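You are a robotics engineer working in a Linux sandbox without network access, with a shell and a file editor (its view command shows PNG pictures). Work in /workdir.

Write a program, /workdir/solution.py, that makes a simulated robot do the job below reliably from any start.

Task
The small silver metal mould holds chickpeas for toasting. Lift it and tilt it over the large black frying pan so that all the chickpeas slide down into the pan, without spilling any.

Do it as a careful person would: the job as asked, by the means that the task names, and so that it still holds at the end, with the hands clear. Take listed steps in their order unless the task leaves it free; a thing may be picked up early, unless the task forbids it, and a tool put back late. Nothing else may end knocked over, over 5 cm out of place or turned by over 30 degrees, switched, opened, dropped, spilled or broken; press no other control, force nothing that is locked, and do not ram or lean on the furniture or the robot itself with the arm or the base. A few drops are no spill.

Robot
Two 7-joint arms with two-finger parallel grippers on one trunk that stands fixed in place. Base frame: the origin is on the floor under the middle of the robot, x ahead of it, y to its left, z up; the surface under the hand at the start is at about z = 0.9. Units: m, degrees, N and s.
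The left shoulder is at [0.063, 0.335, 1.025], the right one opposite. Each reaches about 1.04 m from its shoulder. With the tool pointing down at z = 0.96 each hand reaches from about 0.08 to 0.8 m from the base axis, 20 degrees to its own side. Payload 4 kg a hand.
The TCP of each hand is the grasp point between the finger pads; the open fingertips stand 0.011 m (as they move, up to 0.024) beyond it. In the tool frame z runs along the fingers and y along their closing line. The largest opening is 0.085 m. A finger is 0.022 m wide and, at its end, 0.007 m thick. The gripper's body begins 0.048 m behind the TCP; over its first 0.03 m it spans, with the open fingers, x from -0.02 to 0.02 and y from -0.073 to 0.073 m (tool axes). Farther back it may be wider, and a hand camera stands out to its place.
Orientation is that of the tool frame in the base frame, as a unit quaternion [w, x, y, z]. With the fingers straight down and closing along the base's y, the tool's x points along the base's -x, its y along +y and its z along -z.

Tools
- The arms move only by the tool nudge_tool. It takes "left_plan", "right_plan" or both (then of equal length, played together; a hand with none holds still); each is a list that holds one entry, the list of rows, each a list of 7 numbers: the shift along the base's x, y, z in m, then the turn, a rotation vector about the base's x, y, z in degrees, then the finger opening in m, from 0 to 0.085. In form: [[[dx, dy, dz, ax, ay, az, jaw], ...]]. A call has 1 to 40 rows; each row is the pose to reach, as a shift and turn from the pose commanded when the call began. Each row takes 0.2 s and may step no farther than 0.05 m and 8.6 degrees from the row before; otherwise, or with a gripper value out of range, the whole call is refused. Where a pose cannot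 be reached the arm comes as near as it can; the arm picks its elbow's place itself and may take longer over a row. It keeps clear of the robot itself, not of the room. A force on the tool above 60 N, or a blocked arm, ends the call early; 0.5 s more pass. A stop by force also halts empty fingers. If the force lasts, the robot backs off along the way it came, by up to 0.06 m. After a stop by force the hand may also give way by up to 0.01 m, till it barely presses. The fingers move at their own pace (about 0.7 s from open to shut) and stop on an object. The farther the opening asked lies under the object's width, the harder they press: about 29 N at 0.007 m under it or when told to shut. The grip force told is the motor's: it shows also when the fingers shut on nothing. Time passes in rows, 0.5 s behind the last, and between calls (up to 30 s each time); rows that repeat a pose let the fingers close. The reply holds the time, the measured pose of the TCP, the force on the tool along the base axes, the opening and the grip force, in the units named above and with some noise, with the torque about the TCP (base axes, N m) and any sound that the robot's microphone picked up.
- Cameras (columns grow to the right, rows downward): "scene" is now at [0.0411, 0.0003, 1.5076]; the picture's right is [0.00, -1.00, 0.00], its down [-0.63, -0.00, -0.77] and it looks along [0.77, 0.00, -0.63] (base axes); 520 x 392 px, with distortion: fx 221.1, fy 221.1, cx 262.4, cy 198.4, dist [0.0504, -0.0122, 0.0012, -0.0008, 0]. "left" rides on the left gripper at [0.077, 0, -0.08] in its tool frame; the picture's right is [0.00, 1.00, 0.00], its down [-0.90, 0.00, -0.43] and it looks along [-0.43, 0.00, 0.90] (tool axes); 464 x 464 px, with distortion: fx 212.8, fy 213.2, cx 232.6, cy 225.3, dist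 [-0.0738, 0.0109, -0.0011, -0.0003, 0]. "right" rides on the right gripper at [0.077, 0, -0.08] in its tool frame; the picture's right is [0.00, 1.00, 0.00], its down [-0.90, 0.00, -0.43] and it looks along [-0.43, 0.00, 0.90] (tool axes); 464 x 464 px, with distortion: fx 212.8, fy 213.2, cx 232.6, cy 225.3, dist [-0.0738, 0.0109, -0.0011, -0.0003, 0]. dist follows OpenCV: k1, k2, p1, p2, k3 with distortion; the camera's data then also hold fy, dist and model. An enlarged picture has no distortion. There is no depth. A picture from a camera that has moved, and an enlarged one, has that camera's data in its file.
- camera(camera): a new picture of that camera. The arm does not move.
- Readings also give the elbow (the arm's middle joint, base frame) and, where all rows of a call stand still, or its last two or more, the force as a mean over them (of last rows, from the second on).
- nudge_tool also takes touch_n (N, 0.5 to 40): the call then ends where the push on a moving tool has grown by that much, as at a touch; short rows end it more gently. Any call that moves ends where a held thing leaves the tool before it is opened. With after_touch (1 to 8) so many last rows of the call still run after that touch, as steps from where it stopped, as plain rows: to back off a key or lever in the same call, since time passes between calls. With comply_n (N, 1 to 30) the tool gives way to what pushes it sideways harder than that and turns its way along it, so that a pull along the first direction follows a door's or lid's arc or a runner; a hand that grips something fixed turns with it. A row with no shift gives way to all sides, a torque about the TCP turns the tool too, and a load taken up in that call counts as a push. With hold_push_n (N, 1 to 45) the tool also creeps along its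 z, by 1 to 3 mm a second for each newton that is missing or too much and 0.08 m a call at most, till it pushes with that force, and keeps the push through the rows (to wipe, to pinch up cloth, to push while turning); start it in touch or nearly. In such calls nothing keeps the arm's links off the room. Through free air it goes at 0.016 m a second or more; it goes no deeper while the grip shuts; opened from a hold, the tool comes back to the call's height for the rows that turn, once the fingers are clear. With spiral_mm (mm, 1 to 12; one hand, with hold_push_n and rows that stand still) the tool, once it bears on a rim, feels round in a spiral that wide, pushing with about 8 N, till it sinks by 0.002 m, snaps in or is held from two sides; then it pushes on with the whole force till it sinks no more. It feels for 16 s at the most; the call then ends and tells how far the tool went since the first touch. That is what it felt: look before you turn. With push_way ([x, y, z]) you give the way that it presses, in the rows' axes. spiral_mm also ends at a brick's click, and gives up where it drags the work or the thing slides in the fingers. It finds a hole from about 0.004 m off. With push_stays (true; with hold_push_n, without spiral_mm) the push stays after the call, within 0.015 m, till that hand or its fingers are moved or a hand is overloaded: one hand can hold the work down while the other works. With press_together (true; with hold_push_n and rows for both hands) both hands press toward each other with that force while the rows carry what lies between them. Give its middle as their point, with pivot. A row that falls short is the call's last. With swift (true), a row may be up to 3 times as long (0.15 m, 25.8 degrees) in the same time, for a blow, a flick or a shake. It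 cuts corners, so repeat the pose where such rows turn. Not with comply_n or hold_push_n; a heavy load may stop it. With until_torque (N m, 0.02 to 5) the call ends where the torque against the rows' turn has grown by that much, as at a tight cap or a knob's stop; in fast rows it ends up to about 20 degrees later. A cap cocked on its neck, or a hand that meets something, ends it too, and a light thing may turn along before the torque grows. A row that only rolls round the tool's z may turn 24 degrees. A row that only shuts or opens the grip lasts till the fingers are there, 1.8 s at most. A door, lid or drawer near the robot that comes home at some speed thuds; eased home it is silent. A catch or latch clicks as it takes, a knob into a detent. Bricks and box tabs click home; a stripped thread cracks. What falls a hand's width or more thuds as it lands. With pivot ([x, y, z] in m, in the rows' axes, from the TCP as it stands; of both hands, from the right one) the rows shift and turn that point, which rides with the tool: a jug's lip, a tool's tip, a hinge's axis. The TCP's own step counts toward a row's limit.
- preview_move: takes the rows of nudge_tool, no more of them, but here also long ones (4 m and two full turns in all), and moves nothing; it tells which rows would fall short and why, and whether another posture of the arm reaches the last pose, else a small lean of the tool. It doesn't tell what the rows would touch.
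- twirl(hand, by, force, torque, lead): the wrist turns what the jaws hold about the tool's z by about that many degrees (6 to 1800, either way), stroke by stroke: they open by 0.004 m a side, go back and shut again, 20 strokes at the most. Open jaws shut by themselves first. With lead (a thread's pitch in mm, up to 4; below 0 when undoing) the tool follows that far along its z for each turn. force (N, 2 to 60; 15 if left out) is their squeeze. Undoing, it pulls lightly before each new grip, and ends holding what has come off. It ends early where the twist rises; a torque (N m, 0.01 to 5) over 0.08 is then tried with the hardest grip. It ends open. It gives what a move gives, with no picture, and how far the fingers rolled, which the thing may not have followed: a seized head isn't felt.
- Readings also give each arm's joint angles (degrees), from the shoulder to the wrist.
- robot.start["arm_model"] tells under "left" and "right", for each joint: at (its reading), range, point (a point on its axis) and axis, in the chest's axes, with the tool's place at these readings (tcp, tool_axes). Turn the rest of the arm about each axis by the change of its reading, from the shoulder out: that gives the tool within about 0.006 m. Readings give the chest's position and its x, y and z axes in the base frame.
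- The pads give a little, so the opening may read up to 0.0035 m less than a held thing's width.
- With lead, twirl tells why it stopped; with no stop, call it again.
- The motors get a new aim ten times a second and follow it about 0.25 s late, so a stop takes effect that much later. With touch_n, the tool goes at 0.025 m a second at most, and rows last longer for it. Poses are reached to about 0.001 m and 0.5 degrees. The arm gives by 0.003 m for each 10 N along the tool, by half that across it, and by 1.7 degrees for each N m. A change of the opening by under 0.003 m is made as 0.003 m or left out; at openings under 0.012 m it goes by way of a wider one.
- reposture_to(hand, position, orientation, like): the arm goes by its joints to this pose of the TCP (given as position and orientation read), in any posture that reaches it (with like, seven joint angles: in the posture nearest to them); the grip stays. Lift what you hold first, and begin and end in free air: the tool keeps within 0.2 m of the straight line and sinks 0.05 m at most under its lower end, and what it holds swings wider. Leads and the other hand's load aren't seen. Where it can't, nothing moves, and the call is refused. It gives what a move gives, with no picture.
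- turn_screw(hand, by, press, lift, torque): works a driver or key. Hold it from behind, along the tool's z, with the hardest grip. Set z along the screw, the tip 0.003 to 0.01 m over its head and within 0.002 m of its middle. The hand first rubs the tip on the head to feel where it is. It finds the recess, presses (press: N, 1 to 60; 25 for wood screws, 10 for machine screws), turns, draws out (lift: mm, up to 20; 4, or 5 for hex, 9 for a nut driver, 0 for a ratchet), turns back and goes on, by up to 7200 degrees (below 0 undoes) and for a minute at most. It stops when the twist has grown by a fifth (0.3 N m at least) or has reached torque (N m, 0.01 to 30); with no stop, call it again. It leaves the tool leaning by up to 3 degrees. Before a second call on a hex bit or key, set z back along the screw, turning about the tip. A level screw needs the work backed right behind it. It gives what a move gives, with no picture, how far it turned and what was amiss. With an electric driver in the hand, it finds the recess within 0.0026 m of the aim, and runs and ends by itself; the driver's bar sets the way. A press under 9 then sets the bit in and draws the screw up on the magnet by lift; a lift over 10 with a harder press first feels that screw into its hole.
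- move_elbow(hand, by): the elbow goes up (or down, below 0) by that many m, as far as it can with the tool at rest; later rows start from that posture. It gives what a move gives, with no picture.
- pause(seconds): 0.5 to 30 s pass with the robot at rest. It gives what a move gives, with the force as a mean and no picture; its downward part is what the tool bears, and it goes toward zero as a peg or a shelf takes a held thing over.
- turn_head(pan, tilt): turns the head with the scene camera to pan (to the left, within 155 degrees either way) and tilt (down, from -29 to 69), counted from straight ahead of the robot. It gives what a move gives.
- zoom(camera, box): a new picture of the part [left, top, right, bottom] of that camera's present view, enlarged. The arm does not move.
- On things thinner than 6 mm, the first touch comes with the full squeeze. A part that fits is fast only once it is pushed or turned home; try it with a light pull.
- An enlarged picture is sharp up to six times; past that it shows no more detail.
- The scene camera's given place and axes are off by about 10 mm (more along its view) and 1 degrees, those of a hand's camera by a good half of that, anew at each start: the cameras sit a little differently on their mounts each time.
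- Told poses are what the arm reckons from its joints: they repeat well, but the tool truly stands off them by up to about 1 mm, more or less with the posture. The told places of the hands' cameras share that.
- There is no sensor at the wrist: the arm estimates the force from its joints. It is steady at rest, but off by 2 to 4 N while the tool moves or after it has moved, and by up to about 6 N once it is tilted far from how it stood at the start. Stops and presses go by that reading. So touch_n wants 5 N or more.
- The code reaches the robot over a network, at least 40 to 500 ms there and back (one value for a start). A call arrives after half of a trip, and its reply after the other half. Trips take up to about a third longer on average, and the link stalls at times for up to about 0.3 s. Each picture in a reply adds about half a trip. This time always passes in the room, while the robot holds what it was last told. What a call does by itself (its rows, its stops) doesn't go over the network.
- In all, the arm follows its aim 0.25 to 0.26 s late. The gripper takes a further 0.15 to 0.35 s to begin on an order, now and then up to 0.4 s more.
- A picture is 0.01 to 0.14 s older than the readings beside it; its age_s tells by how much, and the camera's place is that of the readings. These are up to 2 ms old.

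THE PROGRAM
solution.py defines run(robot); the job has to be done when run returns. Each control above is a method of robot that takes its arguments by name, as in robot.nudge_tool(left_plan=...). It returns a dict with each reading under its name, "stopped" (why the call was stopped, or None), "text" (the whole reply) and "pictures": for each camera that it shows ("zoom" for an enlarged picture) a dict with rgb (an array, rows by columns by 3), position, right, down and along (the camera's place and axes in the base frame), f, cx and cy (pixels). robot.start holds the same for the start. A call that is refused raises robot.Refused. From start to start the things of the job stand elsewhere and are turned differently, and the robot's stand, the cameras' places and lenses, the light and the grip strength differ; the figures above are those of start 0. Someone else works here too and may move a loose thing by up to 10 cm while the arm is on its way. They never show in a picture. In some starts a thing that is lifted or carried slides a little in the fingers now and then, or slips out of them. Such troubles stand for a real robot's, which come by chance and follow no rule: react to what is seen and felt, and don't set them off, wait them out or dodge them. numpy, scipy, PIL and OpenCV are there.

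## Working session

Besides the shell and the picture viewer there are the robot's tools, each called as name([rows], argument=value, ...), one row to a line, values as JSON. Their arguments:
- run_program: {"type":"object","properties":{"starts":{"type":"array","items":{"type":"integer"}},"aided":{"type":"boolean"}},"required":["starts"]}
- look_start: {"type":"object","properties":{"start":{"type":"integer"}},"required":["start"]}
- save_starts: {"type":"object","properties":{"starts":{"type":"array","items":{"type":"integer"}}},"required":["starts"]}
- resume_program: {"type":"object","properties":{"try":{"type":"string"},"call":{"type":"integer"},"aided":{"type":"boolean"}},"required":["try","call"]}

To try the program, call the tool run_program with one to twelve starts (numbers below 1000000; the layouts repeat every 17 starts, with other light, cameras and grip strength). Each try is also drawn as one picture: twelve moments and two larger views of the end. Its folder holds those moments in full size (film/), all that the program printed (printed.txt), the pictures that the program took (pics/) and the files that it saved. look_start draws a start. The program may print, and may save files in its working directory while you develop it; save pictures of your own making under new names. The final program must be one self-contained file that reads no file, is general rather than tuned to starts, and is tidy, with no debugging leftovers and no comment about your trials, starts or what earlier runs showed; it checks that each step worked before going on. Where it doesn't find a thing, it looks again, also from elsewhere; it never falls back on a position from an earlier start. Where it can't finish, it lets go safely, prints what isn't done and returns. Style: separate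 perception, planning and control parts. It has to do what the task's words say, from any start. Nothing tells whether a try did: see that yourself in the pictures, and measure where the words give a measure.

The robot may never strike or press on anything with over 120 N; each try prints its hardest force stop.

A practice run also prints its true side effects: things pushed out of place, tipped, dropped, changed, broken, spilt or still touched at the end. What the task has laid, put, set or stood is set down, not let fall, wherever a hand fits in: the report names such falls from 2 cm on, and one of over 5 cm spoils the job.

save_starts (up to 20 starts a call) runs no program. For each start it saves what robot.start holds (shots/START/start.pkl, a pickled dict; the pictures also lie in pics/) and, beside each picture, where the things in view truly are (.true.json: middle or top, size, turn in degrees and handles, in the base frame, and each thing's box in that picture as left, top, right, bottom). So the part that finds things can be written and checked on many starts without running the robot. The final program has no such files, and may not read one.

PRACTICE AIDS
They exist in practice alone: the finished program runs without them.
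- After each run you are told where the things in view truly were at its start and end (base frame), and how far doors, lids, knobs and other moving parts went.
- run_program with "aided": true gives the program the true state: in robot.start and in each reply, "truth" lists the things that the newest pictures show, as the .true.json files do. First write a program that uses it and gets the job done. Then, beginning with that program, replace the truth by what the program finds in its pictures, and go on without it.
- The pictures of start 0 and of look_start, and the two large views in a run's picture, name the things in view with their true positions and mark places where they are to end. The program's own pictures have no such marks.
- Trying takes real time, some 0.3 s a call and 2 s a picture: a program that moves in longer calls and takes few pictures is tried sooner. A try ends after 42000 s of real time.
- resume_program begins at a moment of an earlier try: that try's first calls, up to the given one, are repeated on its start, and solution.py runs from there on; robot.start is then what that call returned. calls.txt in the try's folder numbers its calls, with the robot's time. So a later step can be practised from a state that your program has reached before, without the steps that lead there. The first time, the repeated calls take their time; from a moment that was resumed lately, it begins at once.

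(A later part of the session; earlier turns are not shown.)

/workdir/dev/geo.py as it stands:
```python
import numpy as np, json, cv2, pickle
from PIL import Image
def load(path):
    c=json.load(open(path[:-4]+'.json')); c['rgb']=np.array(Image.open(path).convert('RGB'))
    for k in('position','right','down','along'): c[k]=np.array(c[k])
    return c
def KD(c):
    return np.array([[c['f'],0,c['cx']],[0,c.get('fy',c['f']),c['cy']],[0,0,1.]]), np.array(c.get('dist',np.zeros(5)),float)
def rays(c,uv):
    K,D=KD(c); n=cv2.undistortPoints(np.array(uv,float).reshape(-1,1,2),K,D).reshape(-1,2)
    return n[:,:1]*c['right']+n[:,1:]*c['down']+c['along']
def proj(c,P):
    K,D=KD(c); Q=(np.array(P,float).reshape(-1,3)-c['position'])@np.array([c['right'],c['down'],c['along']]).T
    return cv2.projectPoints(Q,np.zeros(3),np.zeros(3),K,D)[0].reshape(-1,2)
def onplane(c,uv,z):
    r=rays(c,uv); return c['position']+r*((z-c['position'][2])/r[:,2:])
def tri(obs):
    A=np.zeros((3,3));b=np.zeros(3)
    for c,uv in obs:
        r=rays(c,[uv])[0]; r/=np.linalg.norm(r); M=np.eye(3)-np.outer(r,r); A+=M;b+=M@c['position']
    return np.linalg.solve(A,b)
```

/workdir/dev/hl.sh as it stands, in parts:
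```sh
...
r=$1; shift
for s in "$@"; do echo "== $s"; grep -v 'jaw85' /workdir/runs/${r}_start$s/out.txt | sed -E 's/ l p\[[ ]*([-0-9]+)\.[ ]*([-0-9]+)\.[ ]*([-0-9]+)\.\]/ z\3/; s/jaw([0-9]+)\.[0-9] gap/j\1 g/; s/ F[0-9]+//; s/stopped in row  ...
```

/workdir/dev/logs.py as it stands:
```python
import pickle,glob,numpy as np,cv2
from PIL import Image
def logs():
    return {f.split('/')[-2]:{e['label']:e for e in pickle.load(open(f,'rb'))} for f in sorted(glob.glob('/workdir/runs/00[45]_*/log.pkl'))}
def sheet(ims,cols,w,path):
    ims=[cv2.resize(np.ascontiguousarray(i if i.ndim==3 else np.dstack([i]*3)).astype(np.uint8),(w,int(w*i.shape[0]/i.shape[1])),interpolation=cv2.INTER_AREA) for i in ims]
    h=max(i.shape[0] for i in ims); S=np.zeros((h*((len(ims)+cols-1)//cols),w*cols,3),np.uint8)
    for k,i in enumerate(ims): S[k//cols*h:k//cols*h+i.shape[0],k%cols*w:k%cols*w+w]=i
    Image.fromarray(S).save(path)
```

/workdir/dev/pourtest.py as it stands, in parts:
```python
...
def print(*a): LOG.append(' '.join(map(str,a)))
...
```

run_program(starts=[16,2,8,5,11,6,10,14], aided=true)

```text
start 16: the program ran to its end; ended at 170 s after 88 calls; force stops 0; side effects: none; picture: runs/030_start16/film.png
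truly, at the start (base frame, m): flan mould middle [0.659, 0.317, 0.924], turned -168.0 degrees; large frying pan middle [0.837, -0.283, 0.951], turned -98.0 degrees; oven function knob middle [0.412, -0.223, 0.8], turned to 0.0 degrees (shut 0.0, open 180.0); dishwasher power button middle [0.388, 0.513, 0.783], slid to -0.0 (shut 0.0, open 0.002); oven temperature knob middle [0.412, -0.293, 0.8], turned to 0.0 degrees (shut 0.0, open 275.0)
truly, at the end (base frame, m): flan mould middle [0.66, 0.317, 0.924], turned -150.0 degrees; large frying pan middle [0.837, -0.283, 0.951], turned -98.0 degrees; sponge middle [0.46, -0.75, 0.916]; dishwasher quick button middle [0.388, 0.373, 0.783], slid to -0.0 (shut 0.0, open 0.002); dishwasher intensive button middle [0.388, 0.405, 0.783], slid to -0.0 (shut 0.0, open 0.002); dishwasher auto button middle [0.388, 0.437, 0.783], slid to -0.0 (shut 0.0, open 0.002); saucepan middle [0.601, -0.402, 0.967], turned 75.0 degrees; dishwasher eco button middle [0.388, 0.469, 0.783], slid to -0.0 (shut 0.0, open 0.002); dishwasher delay button middle [0.388, 0.176, 0.783], slid to -0.0 (shut 0.0, open 0.002); front right ring knob middle [0.412, -0.58, 0.8], turned to 0.0 degrees (shut 0.0, open 240.0); dishwasher power button middle [0.388, 0.513, 0.783], slid to -0.0 (shut 0.0, open 0.002); back right ring knob middle [0.412, -0.511, 0.8], turned to 0.0 degrees (shut 0.0, open 240.0); dishwasher half load button middle [0.388, 0.139, 0.783], slid to -0.0 (shut 0.0, open 0.002); tongs arm middle [0.876, 0.439, 0.996], turned to 0.2 degrees (shut 0.0, open 18.0); back left ring knob middle [0.412, -0.442, 0.8], turned to 0.0 degrees (shut 0.0, open 240.0)
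truly, parts that move: oven function knob turns from 0 (shut) to 180 (open) degrees: 0 at the start, 0 to 0 on the way, 0 at the end; dishwasher power button slides from 0 (shut) to 2 (open) mm: -0 at the start, -0 to -0 on the way, -0 at the end; oven temperature knob turns from 0 (shut) to 275 (open) degrees: 0 at the start, 0 to 0 on the way, 0 at the end; front right ring knob turns from 0 (shut) to 240 (open) degrees: 0 at the start, 0 to 0 on the way, 0 at the end; back right ring knob turns from 0 (shut) to 240 (open) degrees: 0 at the start, 0 to 0 on the way, 0 at the end; back left ring knob turns from 0 (shut) to 240 (open) degrees: 0 at the start, 0 to 0 on the way, 0 at the end; dishwasher eco button slides from 0 (shut) to 2 (open) mm: -0 at the start, -0 to -0 on the way, -0 at the end; dishwasher quick button slides from 0 (shut) to 2 (open) mm: -0 at the start, -0 to -0 on the way, -0 at the end
harness 60 0 0.96
Setback: harness.
debug new 0.77 [641. 371. 929.]
debug 17.9 0.00
The mould is empty and the chickpeas lie in the pan.

start 2: the program ran to its end; ended at 202 s after 113 calls; force stops 0; side effects: none; picture: runs/030_start2/film.png
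truly, at the start (base frame, m): flan mould middle [0.526, 0.39, 0.924], turned -162.0 degrees; large frying pan middle [0.787, -0.283, 0.951], turned -98.0 degrees; oven function knob middle [0.362, -0.223, 0.8], turned to 0.0 degrees (shut 0.0, open 180.0); dishwasher delay button middle [0.338, 0.176, 0.783], slid to -0.0 (shut 0.0, open 0.002); dishwasher half load button middle [0.338, 0.139, 0.783], slid to -0.0 (shut 0.0, open 0.002); oven temperature knob middle [0.362, -0.293, 0.8], turned to 0.0 degrees (shut 0.0, open 275.0)
truly, at the end (base frame, m): flan mould middle [0.524, 0.392, 0.924], turned 66.0 degrees; large frying pan middle [0.787, -0.283, 0.951], turned -98.0 degrees; sponge middle [0.41, -0.75, 0.916]; saucepan middle [0.551, -0.402, 0.967], turned 75.0 degrees; tongs arm middle [0.826, 0.439, 0.996], turned to 0.2 degrees (shut 0.0, open 18.0); dishwasher quick button middle [0.338, 0.373, 0.783], slid to -0.0 (shut 0.0, open 0.002); dishwasher intensive button middle [0.338, 0.405, 0.783], slid to -0.0 (shut 0.0, open 0.002); kitchen tongs middle [0.854, 0.432, 1.02], turned 167.0 degrees; front right ring knob middle [0.362, -0.58, 0.8], turned to 0.0 degrees (shut 0.0, open 240.0); dishwasher auto button middle [0.338, 0.437, 0.783], slid to -0.0 (shut 0.0, open 0.002); back right ring knob middle [0.362, -0.511, 0.8], turned to 0.0 degrees (shut 0.0, open 240.0); dishwasher eco button middle [0.338, 0.469, 0.783], slid to -0.0 (shut 0.0, open 0.002); nylon scraper middle [0.841, 0.509, 1.011], turned 73.0 degrees; microwave door middle [0.528, -0.934, 1.051], turned to 0.0 degrees (shut 0.0, open 100.0); dishwasher delay button middle [0.338, 0.176, 0.783], slid to -0.0 (shut 0.0, open 0.002); wooden fork middle [0.852, 0.526, 1.029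], turned 88.0 degrees
truly, parts that move: oven function knob turns from 0 (shut) to 180 (open) degrees: 0 at the start, 0 to 0 on the way, 0 at the end; dishwasher delay button slides from 0 (shut) to 2 (open) mm: -0 at the start, -0 to -0 on the way, -0 at the end; dishwasher half load button slides from 0 (shut) to 2 (open) mm: -0 at the start, -0 to -0 on the way, -0 at the end; oven temperature knob turns from 0 (shut) to 275 (open) degrees: 0 at the start, 0 to 0 on the way, 0 at the end; front right ring knob turns from 0 (shut) to 240 (open) degrees: 0 at the start, 0 to 0 on the way, 0 at the end; back right ring knob turns from 0 (shut) to 240 (open) degrees: 0 at the start, 0 to 0 on the way, 0 at the end; microwave door turns from 0 (shut) to 100 (open) degrees: 0 at the start, 0 to 0 on the way, 0 at the end; back left ring knob turns from 0 (shut) to 240 (open) degrees: 0 at the start, 0 to 0 on the way, 0 at the end
harness 35 90 0.985
Setback: harness.
debug new 0.88 [656. 413. 929.]
debug new 0.35 [500. 344. 929.]
Setback: the mould is not where it was expected.
debug new 0.85 [599. 398. 929.]
debug new 0.31 [491. 347. 929.]
debug 14.9 0.05
The mould is empty and the chickpeas lie in the pan.

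start 8: the program ran to its end; ended at 155 s after 76 calls; force stops 0; side effects: none; picture: runs/030_start8/film.png
truly, at the start (base frame, m): flan mould middle [0.33, 0.142, 0.924], turned -46.0 degrees; large frying pan middle [0.737, -0.233, 0.951], turned -98.0 degrees; saucepan middle [0.501, -0.352, 0.967], turned 75.0 degrees; oven function knob middle [0.312, -0.173, 0.8], turned to 0.0 degrees (shut 0.0, open 180.0); oven temperature knob middle [0.312, -0.243, 0.8], turned to 0.0 degrees (shut 0.0, open 275.0); dishwasher half load button middle [0.288, 0.189, 0.783], slid to -0.0 (shut 0.0, open 0.002); dishwasher delay button middle [0.288, 0.226, 0.783], slid to -0.0 (shut 0.0, open 0.002); front left ring knob middle [0.312, -0.323, 0.8], turned to 0.0 degrees (shut 0.0, open 240.0); dishwasher start button middle [0.288, 0.091, 0.783], slid to -0.0 (shut 0.0, open 0.002)
truly, at the end (base frame, m): flan mould middle [0.326, 0.14, 0.924], turned 39.0 degrees; large frying pan middle [0.737, -0.233, 0.951], turned -98.0 degrees; sponge middle [0.36, -0.7, 0.916]; tongs arm middle [0.776, 0.489, 0.996], turned to 0.2 degrees (shut 0.0, open 18.0); saucepan middle [0.501, -0.352, 0.967], turned 75.0 degrees; kitchen tongs middle [0.804, 0.482, 1.02], turned 167.0 degrees; front right ring knob middle [0.312, -0.53, 0.8], turned to 0.0 degrees (shut 0.0, open 240.0); nylon serving spoon middle [0.84, 0.507, 1.044], turned -53.0 degrees; nylon scraper middle [0.791, 0.56, 1.011], turned 73.0 degrees; microwave door middle [0.478, -0.884, 1.051], turned to 0.0 degrees (shut 0.0, open 100.0); tongs lock ring middle [0.877, 0.465, 1.156], slid to 0.0 (shut 0.0, open 0.006); back right ring knob middle [0.312, -0.461, 0.8], turned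 to 0.0 degrees (shut 0.0, open 240.0); salt jar middle [0.838, 0.417, 0.959], turned -90.0 degrees; wooden fork middle [0.802, 0.576, 1.029], turned 88.0 degrees; dishwasher quick button middle [0.288, 0.423, 0.783], slid to -0.0 (shut 0.0, open 0.002); dishwasher delay button middle [0.288, 0.226, 0.783], slid to -0.0 (shut 0.0, open 0.002)
truly, parts that move: oven function knob turns from 0 (shut) to 180 (open) degrees: 0 at the start, 0 to 0 on the way, 0 at the end; oven temperature knob turns from 0 (shut) to 275 (open) degrees: 0 at the start, 0 to 0 on the way, 0 at the end; dishwasher half load button slides from 0 (shut) to 2 (open) mm: -0 at the start, -0 to -0 on the way, -0 at the end; dishwasher delay button slides from 0 (shut) to 2 (open) mm: -0 at the start, -0 to -0 on the way, -0 at the end; front left ring knob turns from 0 (shut) to 240 (open) degrees: 0 at the start, 0 to 0 on the way, 0 at the end; dishwasher start button slides from 0 (shut) to 2 (open) mm: -0 at the start, -0 to -0 on the way, -0 at the end; front right ring knob turns from 0 (shut) to 240 (open) degrees: 0 at the start, 0 to 0 on the way, 0 at the end; microwave door turns from 0 (shut) to 100 (open) degrees: 0 at the start, 0 to 0 on the way, 0 at the end
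harness 35 90 0.985
Setback: harness.
debug new 0.83 [455. 146. 929.]
debug fallen 0.94 [444. 145. 929.] 0
lie [444. 145. 929.] 0 truth [([0.449, 0.146, 0.929], 82)]
The mould has fallen over; picking it up.
debug 16.2 0.00
The mould is empty and the chickpeas lie in the pan.

start 5: the program ran to its end; ended at 151 s after 77 calls; force stops 0; side effects: none; picture: runs/030_start5/film.png
truly, at the start (base frame, m): flan mould middle [0.497, 0.347, 0.924], turned 130.0 degrees; large frying pan middle [0.787, -0.283, 0.951], turned -98.0 degrees; oven function knob middle [0.362, -0.223, 0.8], turned to 0.0 degrees (shut 0.0, open 180.0); dishwasher start button middle [0.338, 0.041, 0.783], slid to -0.0 (shut 0.0, open 0.002); oven temperature knob middle [0.362, -0.293, 0.8], turned to 0.0 degrees (shut 0.0, open 275.0)
truly, at the end (base frame, m): flan mould middle [0.498, 0.342, 0.924], turned -33.0 degrees; large frying pan middle [0.787, -0.283, 0.951], turned -98.0 degrees; sponge middle [0.41, -0.75, 0.916]; saucepan middle [0.551, -0.402, 0.967], turned 75.0 degrees; tongs arm middle [0.826, 0.439, 0.996], turned to 0.2 degrees (shut 0.0, open 18.0); dishwasher quick button middle [0.338, 0.373, 0.783], slid to -0.0 (shut 0.0, open 0.002); dishwasher intensive button middle [0.338, 0.405, 0.783], slid to -0.0 (shut 0.0, open 0.002); kitchen tongs middle [0.854, 0.432, 1.02], turned 167.0 degrees; front right ring knob middle [0.362, -0.58, 0.8], turned to 0.0 degrees (shut 0.0, open 240.0); dishwasher auto button middle [0.338, 0.437, 0.783], slid to -0.0 (shut 0.0, open 0.002); microwave door middle [0.528, -0.934, 1.051], turned to 0.0 degrees (shut 0.0, open 100.0); back right ring knob middle [0.362, -0.511, 0.8], turned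 to 0.0 degrees (shut 0.0, open 240.0); dishwasher eco button middle [0.338, 0.469, 0.783], slid to -0.0 (shut 0.0, open 0.002); nylon scraper middle [0.841, 0.509, 1.011], turned 73.0 degrees; dishwasher delay button middle [0.338, 0.176, 0.783], slid to -0.0 (shut 0.0, open 0.002); wooden fork middle [0.852, 0.526, 1.029], turned 88.0 degrees
truly, parts that move: oven function knob turns from 0 (shut) to 180 (open) degrees: 0 at the start, 0 to 0 on the way, 0 at the end; dishwasher start button slides from 0 (shut) to 2 (open) mm: -0 at the start, -0 to -0 on the way, -0 at the end; oven temperature knob turns from 0 (shut) to 275 (open) degrees: 0 at the start, 0 to 0 on the way, 0 at the end; front right ring knob turns from 0 (shut) to 240 (open) degrees: 0 at the start, 0 to 0 on the way, 0 at the end; microwave door turns from 0 (shut) to 100 (open) degrees: 0 at the start, 0 to 0 on the way, 0 at the end; back right ring knob turns from 0 (shut) to 240 (open) degrees: 0 at the start, 0 to 0 on the way, 0 at the end; back left ring knob turns from 0 (shut) to 240 (open) degrees: 0 at the start, 0 to 0 on the way, 0 at the end; tongs arm turns from 0 (shut) to 18 (open) degrees: 0.2 at the start, 0.2 to 0.2 on the way, 0.2 at the end
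harness 45 60 0.98
Setback: harness.
debug new 0.90 [632. 437. 929.]
debug new 0.25 [491. 311. 929.]
debug fallen 0.69 [593. 398. 929.] 28
lie [593. 398. 929.] 28 truth [([0.601, 0.406, 0.929], 82)]
The mould has fallen over; picking it up.
debug 20.7 0.00
The mould is empty and the chickpeas lie in the pan.

start 11: the program ran to its end; ended at 122 s after 64 calls; force stops 0; side effects: none; picture: runs/030_start11/film.png
truly, at the start (base frame, m): flan mould middle [0.61, 0.135, 0.924], turned 4.0 degrees; large frying pan middle [0.787, -0.283, 0.951], turned -98.0 degrees; saucepan middle [0.551, -0.402, 0.967], turned 75.0 degrees; oven function knob middle [0.362, -0.223, 0.8], turned to 0.0 degrees (shut 0.0, open 180.0)
truly, at the end (base frame, m): flan mould middle [0.626, 0.143, 0.924], turned -79.0 degrees; large frying pan middle [0.787, -0.283, 0.951], turned -98.0 degrees; tongs arm middle [0.826, 0.439, 0.996], turned to 0.2 degrees (shut 0.0, open 18.0); dishwasher quick button middle [0.338, 0.373, 0.783], slid to -0.0 (shut 0.0, open 0.002); sponge middle [0.41, -0.75, 0.916]; dishwasher intensive button middle [0.338, 0.405, 0.783], slid to -0.0 (shut 0.0, open 0.002); saucepan middle [0.551, -0.402, 0.967], turned 75.0 degrees; kitchen tongs middle [0.854, 0.432, 1.02], turned 167.0 degrees; dishwasher auto button middle [0.338, 0.437, 0.783], slid to -0.0 (shut 0.0, open 0.002); dishwasher eco button middle [0.338, 0.469, 0.783], slid to -0.0 (shut 0.0, open 0.002); nylon scraper middle [0.841, 0.509, 1.011], turned 73.0 degrees; dishwasher delay button middle [0.338, 0.176, 0.783], slid to -0.0 (shut 0.0, open 0.002); dishwasher power button middle [0.338, 0.513, 0.783], slid to -0.0 (shut 0.0, open 0.002); wooden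 fork middle [0.852, 0.526, 1.029], turned 88.0 degrees; nylon serving spoon middle [0.89, 0.457, 1.044], turned -53.0 degrees; dishwasher half load button middle [0.338, 0.139, 0.783], slid to -0.0 (shut 0.0, open 0.002)
truly, parts that move: oven function knob turns from 0 (shut) to 180 (open) degrees: 0 at the start, 0 to 0 on the way, 0 at the end; front right ring knob turns from 0 (shut) to 240 (open) degrees: 0 at the start, 0 to 0 on the way, 0 at the end; back right ring knob turns from 0 (shut) to 240 (open) degrees: 0 at the start, 0 to 0 on the way, 0 at the end; tongs arm turns from 0 (shut) to 18 (open) degrees: 0.2 at the start, 0.2 to 0.2 on the way, 0.2 at the end; dishwasher quick button slides from 0 (shut) to 2 (open) mm: -0 at the start, -0 to -0 on the way, -0 at the end; dishwasher intensive button slides from 0 (shut) to 2 (open) mm: -0 at the start, -0 to -0 on the way, -0 at the end; dishwasher auto button slides from 0 (shut) to 2 (open) mm: -0 at the start, -0 to -0 on the way, -0 at the end; dishwasher eco button slides from 0 (shut) to 2 (open) mm: -0 at the start, -0 to -0 on the way, -0 at the end
harness 45 60 0.98
Setback: harness.
debug new 0.25 [695. 170. 929.]
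debug 16.2 0.00
The mould is empty and the chickpeas lie in the pan.

start 6: the program ran to its end; ended at 190 s after 87 calls; force stops 0; side effects: none; picture: runs/030_start6/film.png
truly, at the start (base frame, m): flan mould middle [0.579, 0.17, 0.924], turned 20.0 degrees; large frying pan middle [0.737, -0.283, 0.951], turned -98.0 degrees; dishwasher half load button middle [0.288, 0.139, 0.783], slid to -0.0 (shut 0.0, open 0.002); dishwasher delay button middle [0.288, 0.176, 0.783], slid to -0.0 (shut 0.0, open 0.002); saucepan middle [0.501, -0.402, 0.967], turned 75.0 degrees; oven function knob middle [0.312, -0.223, 0.8], turned to 0.0 degrees (shut 0.0, open 180.0); dishwasher start button middle [0.288, 0.041, 0.783], slid to -0.0 (shut 0.0, open 0.002); hood visor middle [0.657, -0.321, 1.495], slid to 0.0 (shut 0.0, open 0.15)
truly, at the end (base frame, m): flan mould middle [0.588, 0.152, 0.924], turned 54.0 degrees; large frying pan middle [0.737, -0.283, 0.951], turned -98.0 degrees; tongs arm middle [0.776, 0.439, 0.996], turned to 0.2 degrees (shut 0.0, open 18.0); saucepan middle [0.501, -0.402, 0.967], turned 75.0 degrees; sponge middle [0.36, -0.75, 0.916]; kitchen tongs middle [0.804, 0.432, 1.02], turned 167.0 degrees; nylon scraper middle [0.791, 0.509, 1.011], turned 73.0 degrees; nylon serving spoon middle [0.84, 0.457, 1.044], turned -53.0 degrees; wooden fork middle [0.802, 0.526, 1.029], turned 88.0 degrees; hood light button middle [0.6, -0.521, 1.506], slid to -0.0 (shut 0.0, open 0.002); plastic cooking spoon middle [0.825, 0.537, 1.047], turned 101.0 degrees; salt jar middle [0.838, 0.367, 0.959], turned -90.0 degrees; wooden spatula middle [0.864, 0.47, 1.067], turned -27.0 degrees; utensil crock middle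 [0.815, 0.493, 0.97], turned -90.0 degrees; front right ring knob middle [0.312, -0.58, 0.8], turned to 0.0 degrees (shut 0.0, open 240.0); back right ring knob middle [0.312, -0.511, 0.8], turned to 0.0 degrees (shut 0.0, open 240.0)
truly, parts that move: dishwasher half load button slides from 0 (shut) to 2 (open) mm: -0 at the start, -0 to -0 on the way, -0 at the end; dishwasher delay button slides from 0 (shut) to 2 (open) mm: -0 at the start, -0 to -0 on the way, -0 at the end; oven function knob turns from 0 (shut) to 180 (open) degrees: 0 at the start, 0 to 0 on the way, 0 at the end; dishwasher start button slides from 0 (shut) to 2 (open) mm: -0 at the start, -0 to -0 on the way, -0 at the end; hood visor slides from 0 (shut) to 150 (open) mm: 0 at the start, 0 to 0 on the way, 0 at the end; front right ring knob turns from 0 (shut) to 240 (open) degrees: 0 at the start, 0 to 0 on the way, 0 at the end; back right ring knob turns from 0 (shut) to 240 (open) degrees: 0 at the start, 0 to 0 on the way, 0 at the end; microwave door turns from 0 (shut) to 100 (open) degrees: 0 at the start, 0 to 0 on the way, 0 at the end
harness 20 175 0.995
Setback: harness.
debug new 0.56 [542. 128. 929.]
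debug fallen 0.92 [556. 148. 929.] 100
lie [556. 148. 929.] 100 truth [([0.556, 0.146, 0.929], 82)]
The mould has fallen over; picking it up.
Setback: the mould has slipped out of the fingers.
debug new 0.35 [602. 119. 929.]
debug 13.7 0.00
The mould is empty and the chickpeas lie in the pan.

start 10: the program ran to its end; ended at 162 s after 86 calls; force stops 0; side effects: none; picture: runs/030_start10/film.png
truly, at the start (base frame, m): flan mould middle [0.756, 0.235, 0.924], turned -147.0 degrees; large frying pan middle [0.837, -0.283, 0.951], turned -98.0 degrees; oven function knob middle [0.412, -0.223, 0.8], turned to 0.0 degrees (shut 0.0, open 180.0); oven temperature knob middle [0.412, -0.293, 0.8], turned to 0.0 degrees (shut 0.0, open 275.0); dishwasher power button middle [0.388, 0.513, 0.783], slid to -0.0 (shut 0.0, open 0.002); dishwasher eco button middle [0.388, 0.469, 0.783], slid to -0.0 (shut 0.0, open 0.002)
truly, at the end (base frame, m): flan mould middle [0.749, 0.236, 0.924], turned -159.0 degrees; large frying pan middle [0.837, -0.283, 0.951], turned -98.0 degrees; sponge middle [0.46, -0.75, 0.916]; dishwasher quick button middle [0.388, 0.373, 0.783], slid to -0.0 (shut 0.0, open 0.002); dishwasher intensive button middle [0.388, 0.405, 0.783], slid to -0.0 (shut 0.0, open 0.002); dishwasher auto button middle [0.388, 0.437, 0.783], slid to -0.0 (shut 0.0, open 0.002); dishwasher eco button middle [0.388, 0.469, 0.783], slid to -0.0 (shut 0.0, open 0.002); saucepan middle [0.601, -0.402, 0.967], turned 75.0 degrees; dishwasher delay button middle [0.388, 0.176, 0.783], slid to -0.0 (shut 0.0, open 0.002); dishwasher power button middle [0.388, 0.513, 0.783], slid to -0.0 (shut 0.0, open 0.002); front right ring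 knob middle [0.412, -0.58, 0.8], turned to 0.0 degrees (shut 0.0, open 240.0); back right ring knob middle [0.412, -0.511, 0.8], turned to 0.0 degrees (shut 0.0, open 240.0); dishwasher half load button middle [0.388, 0.139, 0.783], slid to -0.0 (shut 0.0, open 0.002); tongs arm middle [0.876, 0.439, 0.996], turned to 0.2 degrees (shut 0.0, open 18.0); back left ring knob middle [0.412, -0.442, 0.8], turned to 0.0 degrees (shut 0.0, open 240.0)
truly, parts that move: oven function knob turns from 0 (shut) to 180 (open) degrees: 0 at the start, 0 to 0 on the way, 0 at the end; oven temperature knob turns from 0 (shut) to 275 (open) degrees: 0 at the start, 0 to 0 on the way, 0 at the end; dishwasher power button slides from 0 (shut) to 2 (open) mm: -0 at the start, -0 to -0 on the way, -0 at the end; dishwasher eco button slides from 0 (shut) to 2 (open) mm: -0 at the start, -0 to -0 on the way, -0 at the end; front right ring knob turns from 0 (shut) to 240 (open) degrees: 0 at the start, 0 to 0 on the way, 0 at the end; back right ring knob turns from 0 (shut) to 240 (open) degrees: 0 at the start, 0 to 0 on the way, 0 at the end; back left ring knob turns from 0 (shut) to 240 (open) degrees: 0 at the start, 0 to 0 on the way, 0 at the end; dishwasher quick button slides from 0 (shut) to 2 (open) mm: -0 at the start, -0 to -0 on the way, -0 at the end
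harness 20 175 0.995
Setback: the mould has slipped out of the fingers.
debug new 0.89 [491. 173. 929.]
debug 19.5 0.00
The mould is empty and the chickpeas lie in the pan.

start 14: the program ran to its end; ended at 199 s after 76 calls; force stops 0; side effects: none; picture: runs/030_start14/film.png
truly, at the start (base frame, m): flan mould middle [0.646, 0.161, 0.924], turned -115.0 degrees; large frying pan middle [0.837, -0.333, 0.951], turned -98.0 degrees; oven function knob middle [0.412, -0.273, 0.8], turned to 0.0 degrees (shut 0.0, open 180.0); dishwasher delay button middle [0.388, 0.126, 0.783], slid to -0.0 (shut 0.0, open 0.002); dishwasher half load button middle [0.388, 0.089, 0.783], slid to -0.0 (shut 0.0, open 0.002); oven temperature knob middle [0.412, -0.343, 0.8], turned to 0.0 degrees (shut 0.0, open 275.0)
truly, at the end (base frame, m): flan mould middle [0.648, 0.161, 0.924], turned -68.0 degrees; large frying pan middle [0.837, -0.333, 0.951], turned -98.0 degrees; dishwasher quick button middle [0.388, 0.323, 0.783], slid to -0.0 (shut 0.0, open 0.002); dishwasher intensive button middle [0.388, 0.355, 0.783], slid to -0.0 (shut 0.0, open 0.002); dishwasher auto button middle [0.388, 0.387, 0.783], slid to -0.0 (shut 0.0, open 0.002); dishwasher eco button middle [0.388, 0.419, 0.783], slid to -0.0 (shut 0.0, open 0.002); saucepan middle [0.601, -0.452, 0.967], turned 75.0 degrees; dishwasher power button middle [0.388, 0.463, 0.783], slid to -0.0 (shut 0.0, open 0.002); sponge middle [0.46, -0.8, 0.916]; back right ring knob middle [0.412, -0.561, 0.8], turned to 0.0 degrees (shut 0.0, open 240.0); tongs arm middle [0.876, 0.389, 0.996], turned to 0.2 degrees (shut 0.0, open 18.0); back left ring knob middle [0.412, -0.492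, 0.8], turned to 0.0 degrees (shut 0.0, open 240.0); front right ring knob middle [0.412, -0.63, 0.8], turned to 0.0 degrees (shut 0.0, open 240.0); dishwasher delay button middle [0.388, 0.126, 0.783], slid to -0.0 (shut 0.0, open 0.002); kitchen tongs middle [0.904, 0.382, 1.02], turned 167.0 degrees; front left ring knob middle [0.412, -0.423, 0.8], turned to 0.0 degrees (shut 0.0, open 240.0)
truly, parts that move: oven function knob turns from 0 (shut) to 180 (open) degrees: 0 at the start, 0 to 0 on the way, 0 at the end; dishwasher delay button slides from 0 (shut) to 2 (open) mm: -0 at the start, -0 to -0 on the way, -0 at the end; dishwasher half load button slides from 0 (shut) to 2 (open) mm: -0 at the start, -0 to -0 on the way, -0 at the end; oven temperature knob turns from 0 (shut) to 275 (open) degrees: 0 at the start, 0 to 0 on the way, 0 at the end; back right ring knob turns from 0 (shut) to 240 (open) degrees: 0 at the start, 0 to 0 on the way, 0 at the end; back left ring knob turns from 0 (shut) to 240 (open) degrees: 0 at the start, 0 to 0 on the way, 0 at the end; front right ring knob turns from 0 (shut) to 240 (open) degrees: 0 at the start, 0 to 0 on the way, 0 at the end; front left ring knob turns from 0 (shut) to 240 (open) degrees: 0 at the start, 0 to 0 on the way, 0 at the end
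harness 35 90 0.985
Setback: harness.
debug new 0.88 [800. 302. 929.]
debug fallen 0.75 [764. 282. 929.] 28
lie [764. 282. 929.] 28 truth [([0.769, 0.286, 0.929], 82)]
The mould has fallen over; picking it up.
debug 11.7 0.00
The mould is empty and the chickpeas lie in the pan.
```

```bash
cd /workdir && for s in 2 6; do echo "== $s"; awk '$1>72' runs/030_start$s/out.txt | sed -E 's/ l p/ /; s/ F[0-9]+//; s/jaw/j/; s/gap/g/; s/stopped in row ([0-9]+).*/STOP\1/; s/\.  */,/g; s/\.\]/]/g' | cut -c1-90; done
```

```text
== 2
76.2 [ 775,-212,974] up77 j49.0 g58.0 m[ 7,0,-1] t69 y-10 
78.8 [ 775,-212,981] up127 j49.0 g58.0 m[ 7,0,-1] t117 y-13 
83.1 [ 600,-78,1109] up19 j49.0 g58.0 m[ 8,0,-1] t7 y-0 
88.1 [ 526,390,1090] up19 j49.0 g55.9 m[11,0,-2] t9 y-1 
91.7 [526,389,985] up90 j49.0 g55.9 m[10,-0,-2] t84 y5 
93.3 [526,390,985] up90 j85.0 g85.1 m[-105,8,95] t0 y19 
94.7 [ 526,390,1060] up90 j85.0 g85.1 m[-105,69,139] t0 y19 
97.9 [ 526,391,1090] up19 j85.0 g85.1 m[-131,-105,125] t0 y19 
98.8 [ 526,390,1090] up19 j85.0 g85.1 m[-132,-105,124] t0 y19 
99.8 [ 526,390,1110] up19 j85.0 g85.1 m[-151,-106,131] t0 y19 
101.0 [ 484,334,1154] up19 j85.0 g85.1 m[-197,-173,132] t0 y19 
108.0 [ 360,631,1155] up25 j85.0 g85.1 m[-85,229,364] t0 y9 
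113.2 [ 635,422,1030] up58 j85.0 g85.1 m[-35,12,103] t0 y-14 
115.8 [ 583,451,1056] up62 j85.0 g85.1 m[-18,17,156] t0 y-27 
120.2 [ 568,419,1055] up61 j85.0 g85.1 m[-17,-17,156] t0 y-2 
124.4 [ 587,430,1005] up19 j85.0 g85.1 m[-53,-0,95] t0 y-15 
128.4 [585,431,927] up19 j85.0 g85.1 m[-1,41,-9] t82 y22 
129.7 [585,431,927] up19 j85.0 g85.1 m[-1,40,-9] t82 y21 
130.8 [585,431,948] up19 j85.0 g85.1 m[-15,43,5] t78 y22 
133.0 [ 585,431,1090] up19 j85.0 g85.1 m[-149,38,77] t0 y3 
135.2 [ 484,335,1154] up19 j85.0 g85.1 m[-193,-91,148] t0 y3 
141.7 [ 360,632,1155] up25 j85.0 g85.1 m[-110,246,308] t0 y27 
147.0 [ 580,411,1031] up58 j85.0 g85.1 m[-36,13,103] t0 y-9 
150.6 [ 538,454,1056] up62 j85.0 g85.1 m[-17,18,156] t0 y-24 
155.4 [ 515,425,1056] up62 j85.0 g85.1 m[-16,-17,156] t0 y-0 
158.2 [ 534,432,1006] up19 j85.0 g85.1 m[-54,-1,96] t0 y-12 
163.0 [533,434,928] up19 j85.0 g85.1 m[21,-1,73] t0 y-12 
165.5 [592,385,928] up19 j85.0 g85.1 m[-4,-1,0] t0 y-13 
166.7 [592,384,928] up19 j85.0 g85.1 m[-4,-2,-0] t0 y-12 
168.4 [592,384,928] up19 j54.0 g64.9 m[-3,1,-2] t3 y-4 
169.8 [592,384,928] up19 j85.0 g84.9 m[-5,0,-2] t0 y-1 
170.8 [592,384,927] up19 j85.0 g84.9 m[-4,1,-2] t0 y-7 
172.6 [592,384,927] up19 j54.0 g65.5 m[-4,0,-2] t0 y-5 
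174.0 [592,384,927] up19 j85.0 g85.1 m[-4,0,-2] t0 y-4 
175.1 [592,384,927] up19 j85.0 g85.1 m[-4,0,-2] t0 y4 
176.9 [592,384,928] up19 j54.0 g65.1 m[-5,-1,-3] t0 y3 
178.3 [592,384,928] up19 j85.0 g85.1 m[-5,-1,-3] t0 y3 
179.3 [592,384,928] up19 j85.0 g85.1 m[-5,-0,-3] t0 y-1 
180.9 [592,384,928] up19 j54.0 g65.1 m[-4,-0,-2] t0 y-2 
182.3 [592,384,928] up19 j85.0 g85.1 m[-5,0,-2] t0 y-2 
183.3 [592,384,928] up19 j85.0 g85.1 m[-4,-0,-2] t0 y6 
185.1 [593,384,928] up19 j54.0 g65.5 m[-5,-1,-3] t0 y5 
186.3 [592,384,947] up19 j54.0 g65.5 m[-4,0,-3] t0 y5 
188.4 [ 592,384,1091] up19 j54.0 g65.5 m[-4,-1,-3] t0 y4 
190.3 [526,388,942] up19 j54.0 g65.5 m[-4,-0,-3] t1 y5 
192.4 [526,389,928] up19 j54.0 g65.5 m[-4,-0,-3] t1 y5 STOP6
193.7 [526,389,928] up19 j85.0 g85.1 m[-5,-0,-2] t0 y4 
195.5 [ 506,412,1012] up19 j85.0 g85.1 m[-74,-0,55] t0 y4 
196.3 [ 507,412,1012] up19 j85.0 g85.1 m[-74,-0,54] t0 y4 
197.6 [ 507,412,1012] up19 j85.0 g85.1 m[-74,-0,54] t0 y4 
198.7 [ 507,412,1032] up19 j85.0 g85.1 m[-93,-0,61] t0 y4 
199.9 [ 506,413,1090] up19 j85.0 g85.1 m[-148,-0,81] t0 y4 
201.2 [ 483,334,1155] up19 j85.0 g85.1 m[-224,-69,59] t0 y4 
== 6
75.5 [ 720,-210,1043] up49 j54.0 g60.7 m[3,0,5] t35 y22 
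79.8 [ 720,-210,977] up77 j54.0 g60.7 m[3,0,5] t66 y-5 
82.5 [ 720,-211,984] up127 j54.0 g60.7 m[2,2,5] t112 y22 
87.3 [ 550,-71,1113] up19 j54.0 g60.7 m[4,0,5] t1 y3 
91.3 [ 576,170,1090] up19 j54.0 g59.1 m[ 5,-1,5] t4 y2 
92.5 [ 576,170,1090] up19 j50.1 g59.7 m[ 5,-1,5] t4 y2 
98.1 [577,170,994] up160 j50.1 g59.7 m[6,1,5] t144 y-8 
99.5 [577,170,995] up160 j85.0 g85.1 m[ 55,-17,39] t77 y-12 
100.9 [ 577,170,1060] up159 j85.0 g85.1 m[122,-19,55] t82 y-11 
105.8 [ 576,170,1090] up19 j85.0 g85.1 m[-149,29,63] t82 y-11 
106.8 [ 576,170,1090] up19 j85.0 g85.1 m[-149,29,63] t82 y-11 
107.8 [ 576,170,1110] up19 j85.0 g85.1 m[-167,29,70] t82 y-11 
109.4 [ 482,335,1155] up19 j85.0 g85.1 m[-147,29,264] t82 y-11 
115.6 [ 359,632,1154] up25 j85.0 g85.1 m[-122,486,273] t82 y-10 
120.7 [ 534,150,1030] up58 j85.0 g85.1 m[-44,-19,92] t82 y-20 
125.8 [ 484,334,1154] up25 j85.0 g85.1 m[-128,83,261] t82 y5 
143.8 [ 552,167,1030] up101 j85.0 g85.1 m[ -2,-0,103] t82 y30 
148.4 [555,148,932] up101 j85.0 g85.1 m[-1,1,4] t82 y30 
150.4 [555,148,933] up101 j54.0 g70.3 m[-2,1,4] t82 y29 
151.8 [ 552,166,1030] up101 j54.0 g70.3 m[-2,1,3] t82 y29 
154.6 [ 462,183,1091] up65 j54.0 g70.3 m[-2,-1,3] t47 y29 
157.1 [577,170,942] up19 j54.0 g54.5 m[29,-1,9] t7 y-30 STOP8
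159.1 [577,170,942] up19 j85.0 g85.1 m[-10,-1,26] t0 y5 
160.1 [577,170,962] up19 j85.0 g85.1 m[-29,-1,32] t0 y5 
162.1 [ 576,170,1090] up19 j85.0 g85.1 m[-150,-1,75] t0 y5 
163.9 [ 482,335,1155] up19 j85.0 g85.1 m[-150,-3,275] t0 y5 
175.8 [ 360,631,1156] up25 j85.0 g85.1 m[-111,476,311] t0 y5 
180.9 [ 588,136,1030] up58 j85.0 g85.1 m[-67,-10,83] t0 y14 
183.9 [ 570,176,1013] up19 j85.0 g85.1 m[-74,-3,57] t0 y8 
185.2 [ 570,176,1013] up19 j85.0 g85.1 m[-74,-3,57] t0 y8 
186.2 [ 570,176,1032] up19 j85.0 g85.1 m[-93,-3,63] t0 y8 
187.3 [ 569,175,1090] up19 j85.0 g85.1 m[-147,-3,83] t0 y8 
189.7 [ 482,334,1155] up19 j85.0 g85.1 m[-151,4,273] t0 y7 
```

```bash
cd /workdir/dev && python spread.py ../runs/030_start* ../runs/029_start11 2>&1 | tail -2; ls ../runs/030_start2/pics/*_left.png | sed 's/.*\///' | tr '\n' ' '
```

```text
000_left.png 017_left.png 019_left.png 025_left.png 028_left.png 030_left.png 033_left.png 035_left.png 070_left.png 073_left.png 075_left.png 078_left.png 080_left.png 092_left.png 095_left.png 097_left.png 099_left.png 102_left.png 104_left.png 129_left.png 
```

View /tmp/a.png

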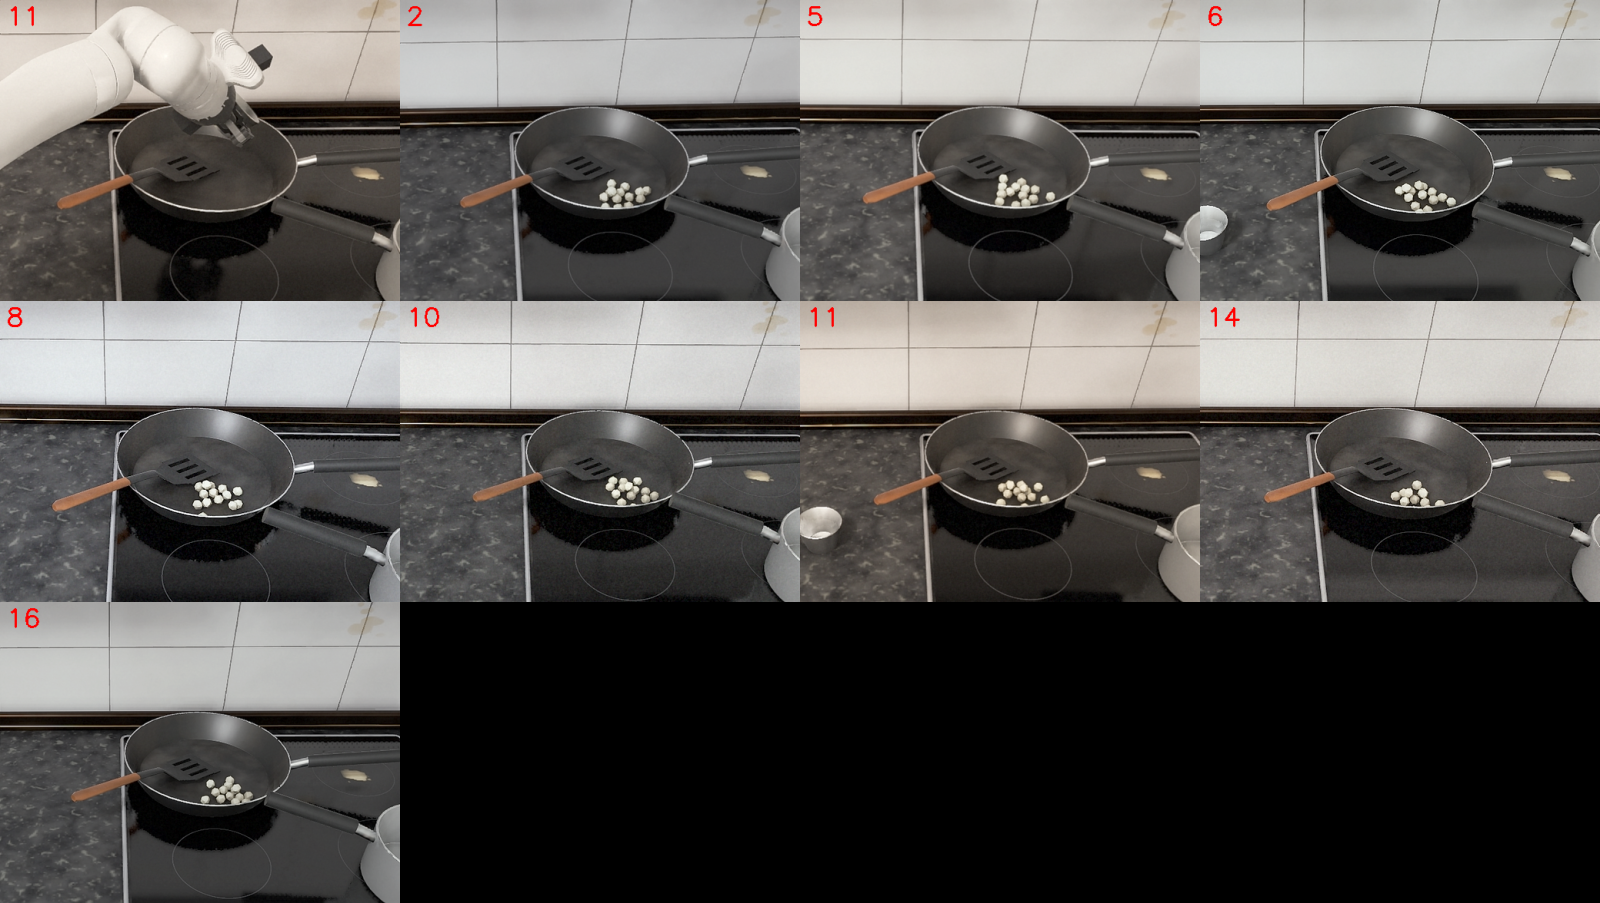

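```bash
cd /workdir/dev && python -B - <<'E'
from logs import sheet
from PIL import Image
import numpy as np
ims=[np.array(Image.open(f'/workdir/runs/030_start2/pics/{f}_left.png').convert('RGB')) for f in ('075','078','080','092')]
sheet(ims,4,300,'/tmp/b.png')
E
```

```text
(no output)
```

View /tmp/b.png

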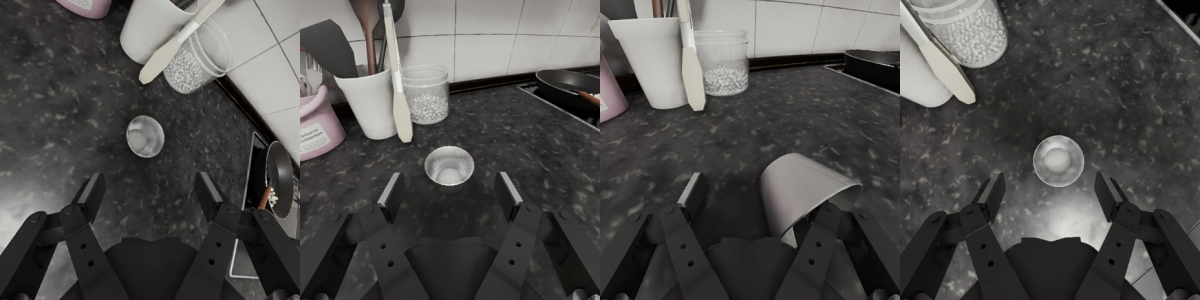

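```bash
cd /workdir && grep -l "not where it was expected" runs/0[12][0-9]_*/printed.txt runs/030*/printed.txt | tr '\n' ' '; echo; python - <<'E'
import glob,re,numpy as np
# where does the true mould position jump while the fingers are open, in logged runs
for f in sorted(glob.glob('/workdir/runs/0[23]*/out.txt')):
    prev=None
    for l in open(f):
        m=re.match(r'([\d.]+) l p\[(.*?)\] up(\d+) jaw([\d.]+).* m\[(.*?)\] t(\d+)',l)
        if not m: continue
        if float(m[4])<84: break
        p=np.array(m[2].split(),float); v=np.array(m[5].split(),float)
        if p[2]<1020 and int(m[3])==19:
            exp=min(np.linalg.norm(v-e) for e in ([-53,0,96],[21,0,73],[-3,0,2]))
            if exp>20: print(f.split('/')[-2],m[1],p,v,'tilt',m[6])
E
```

```text
runs/020_start31/printed.txt runs/023_start2/printed.txt runs/027_start11/printed.txt runs/027_start22/printed.txt runs/028_start14/printed.txt runs/030_start2/printed.txt 
```

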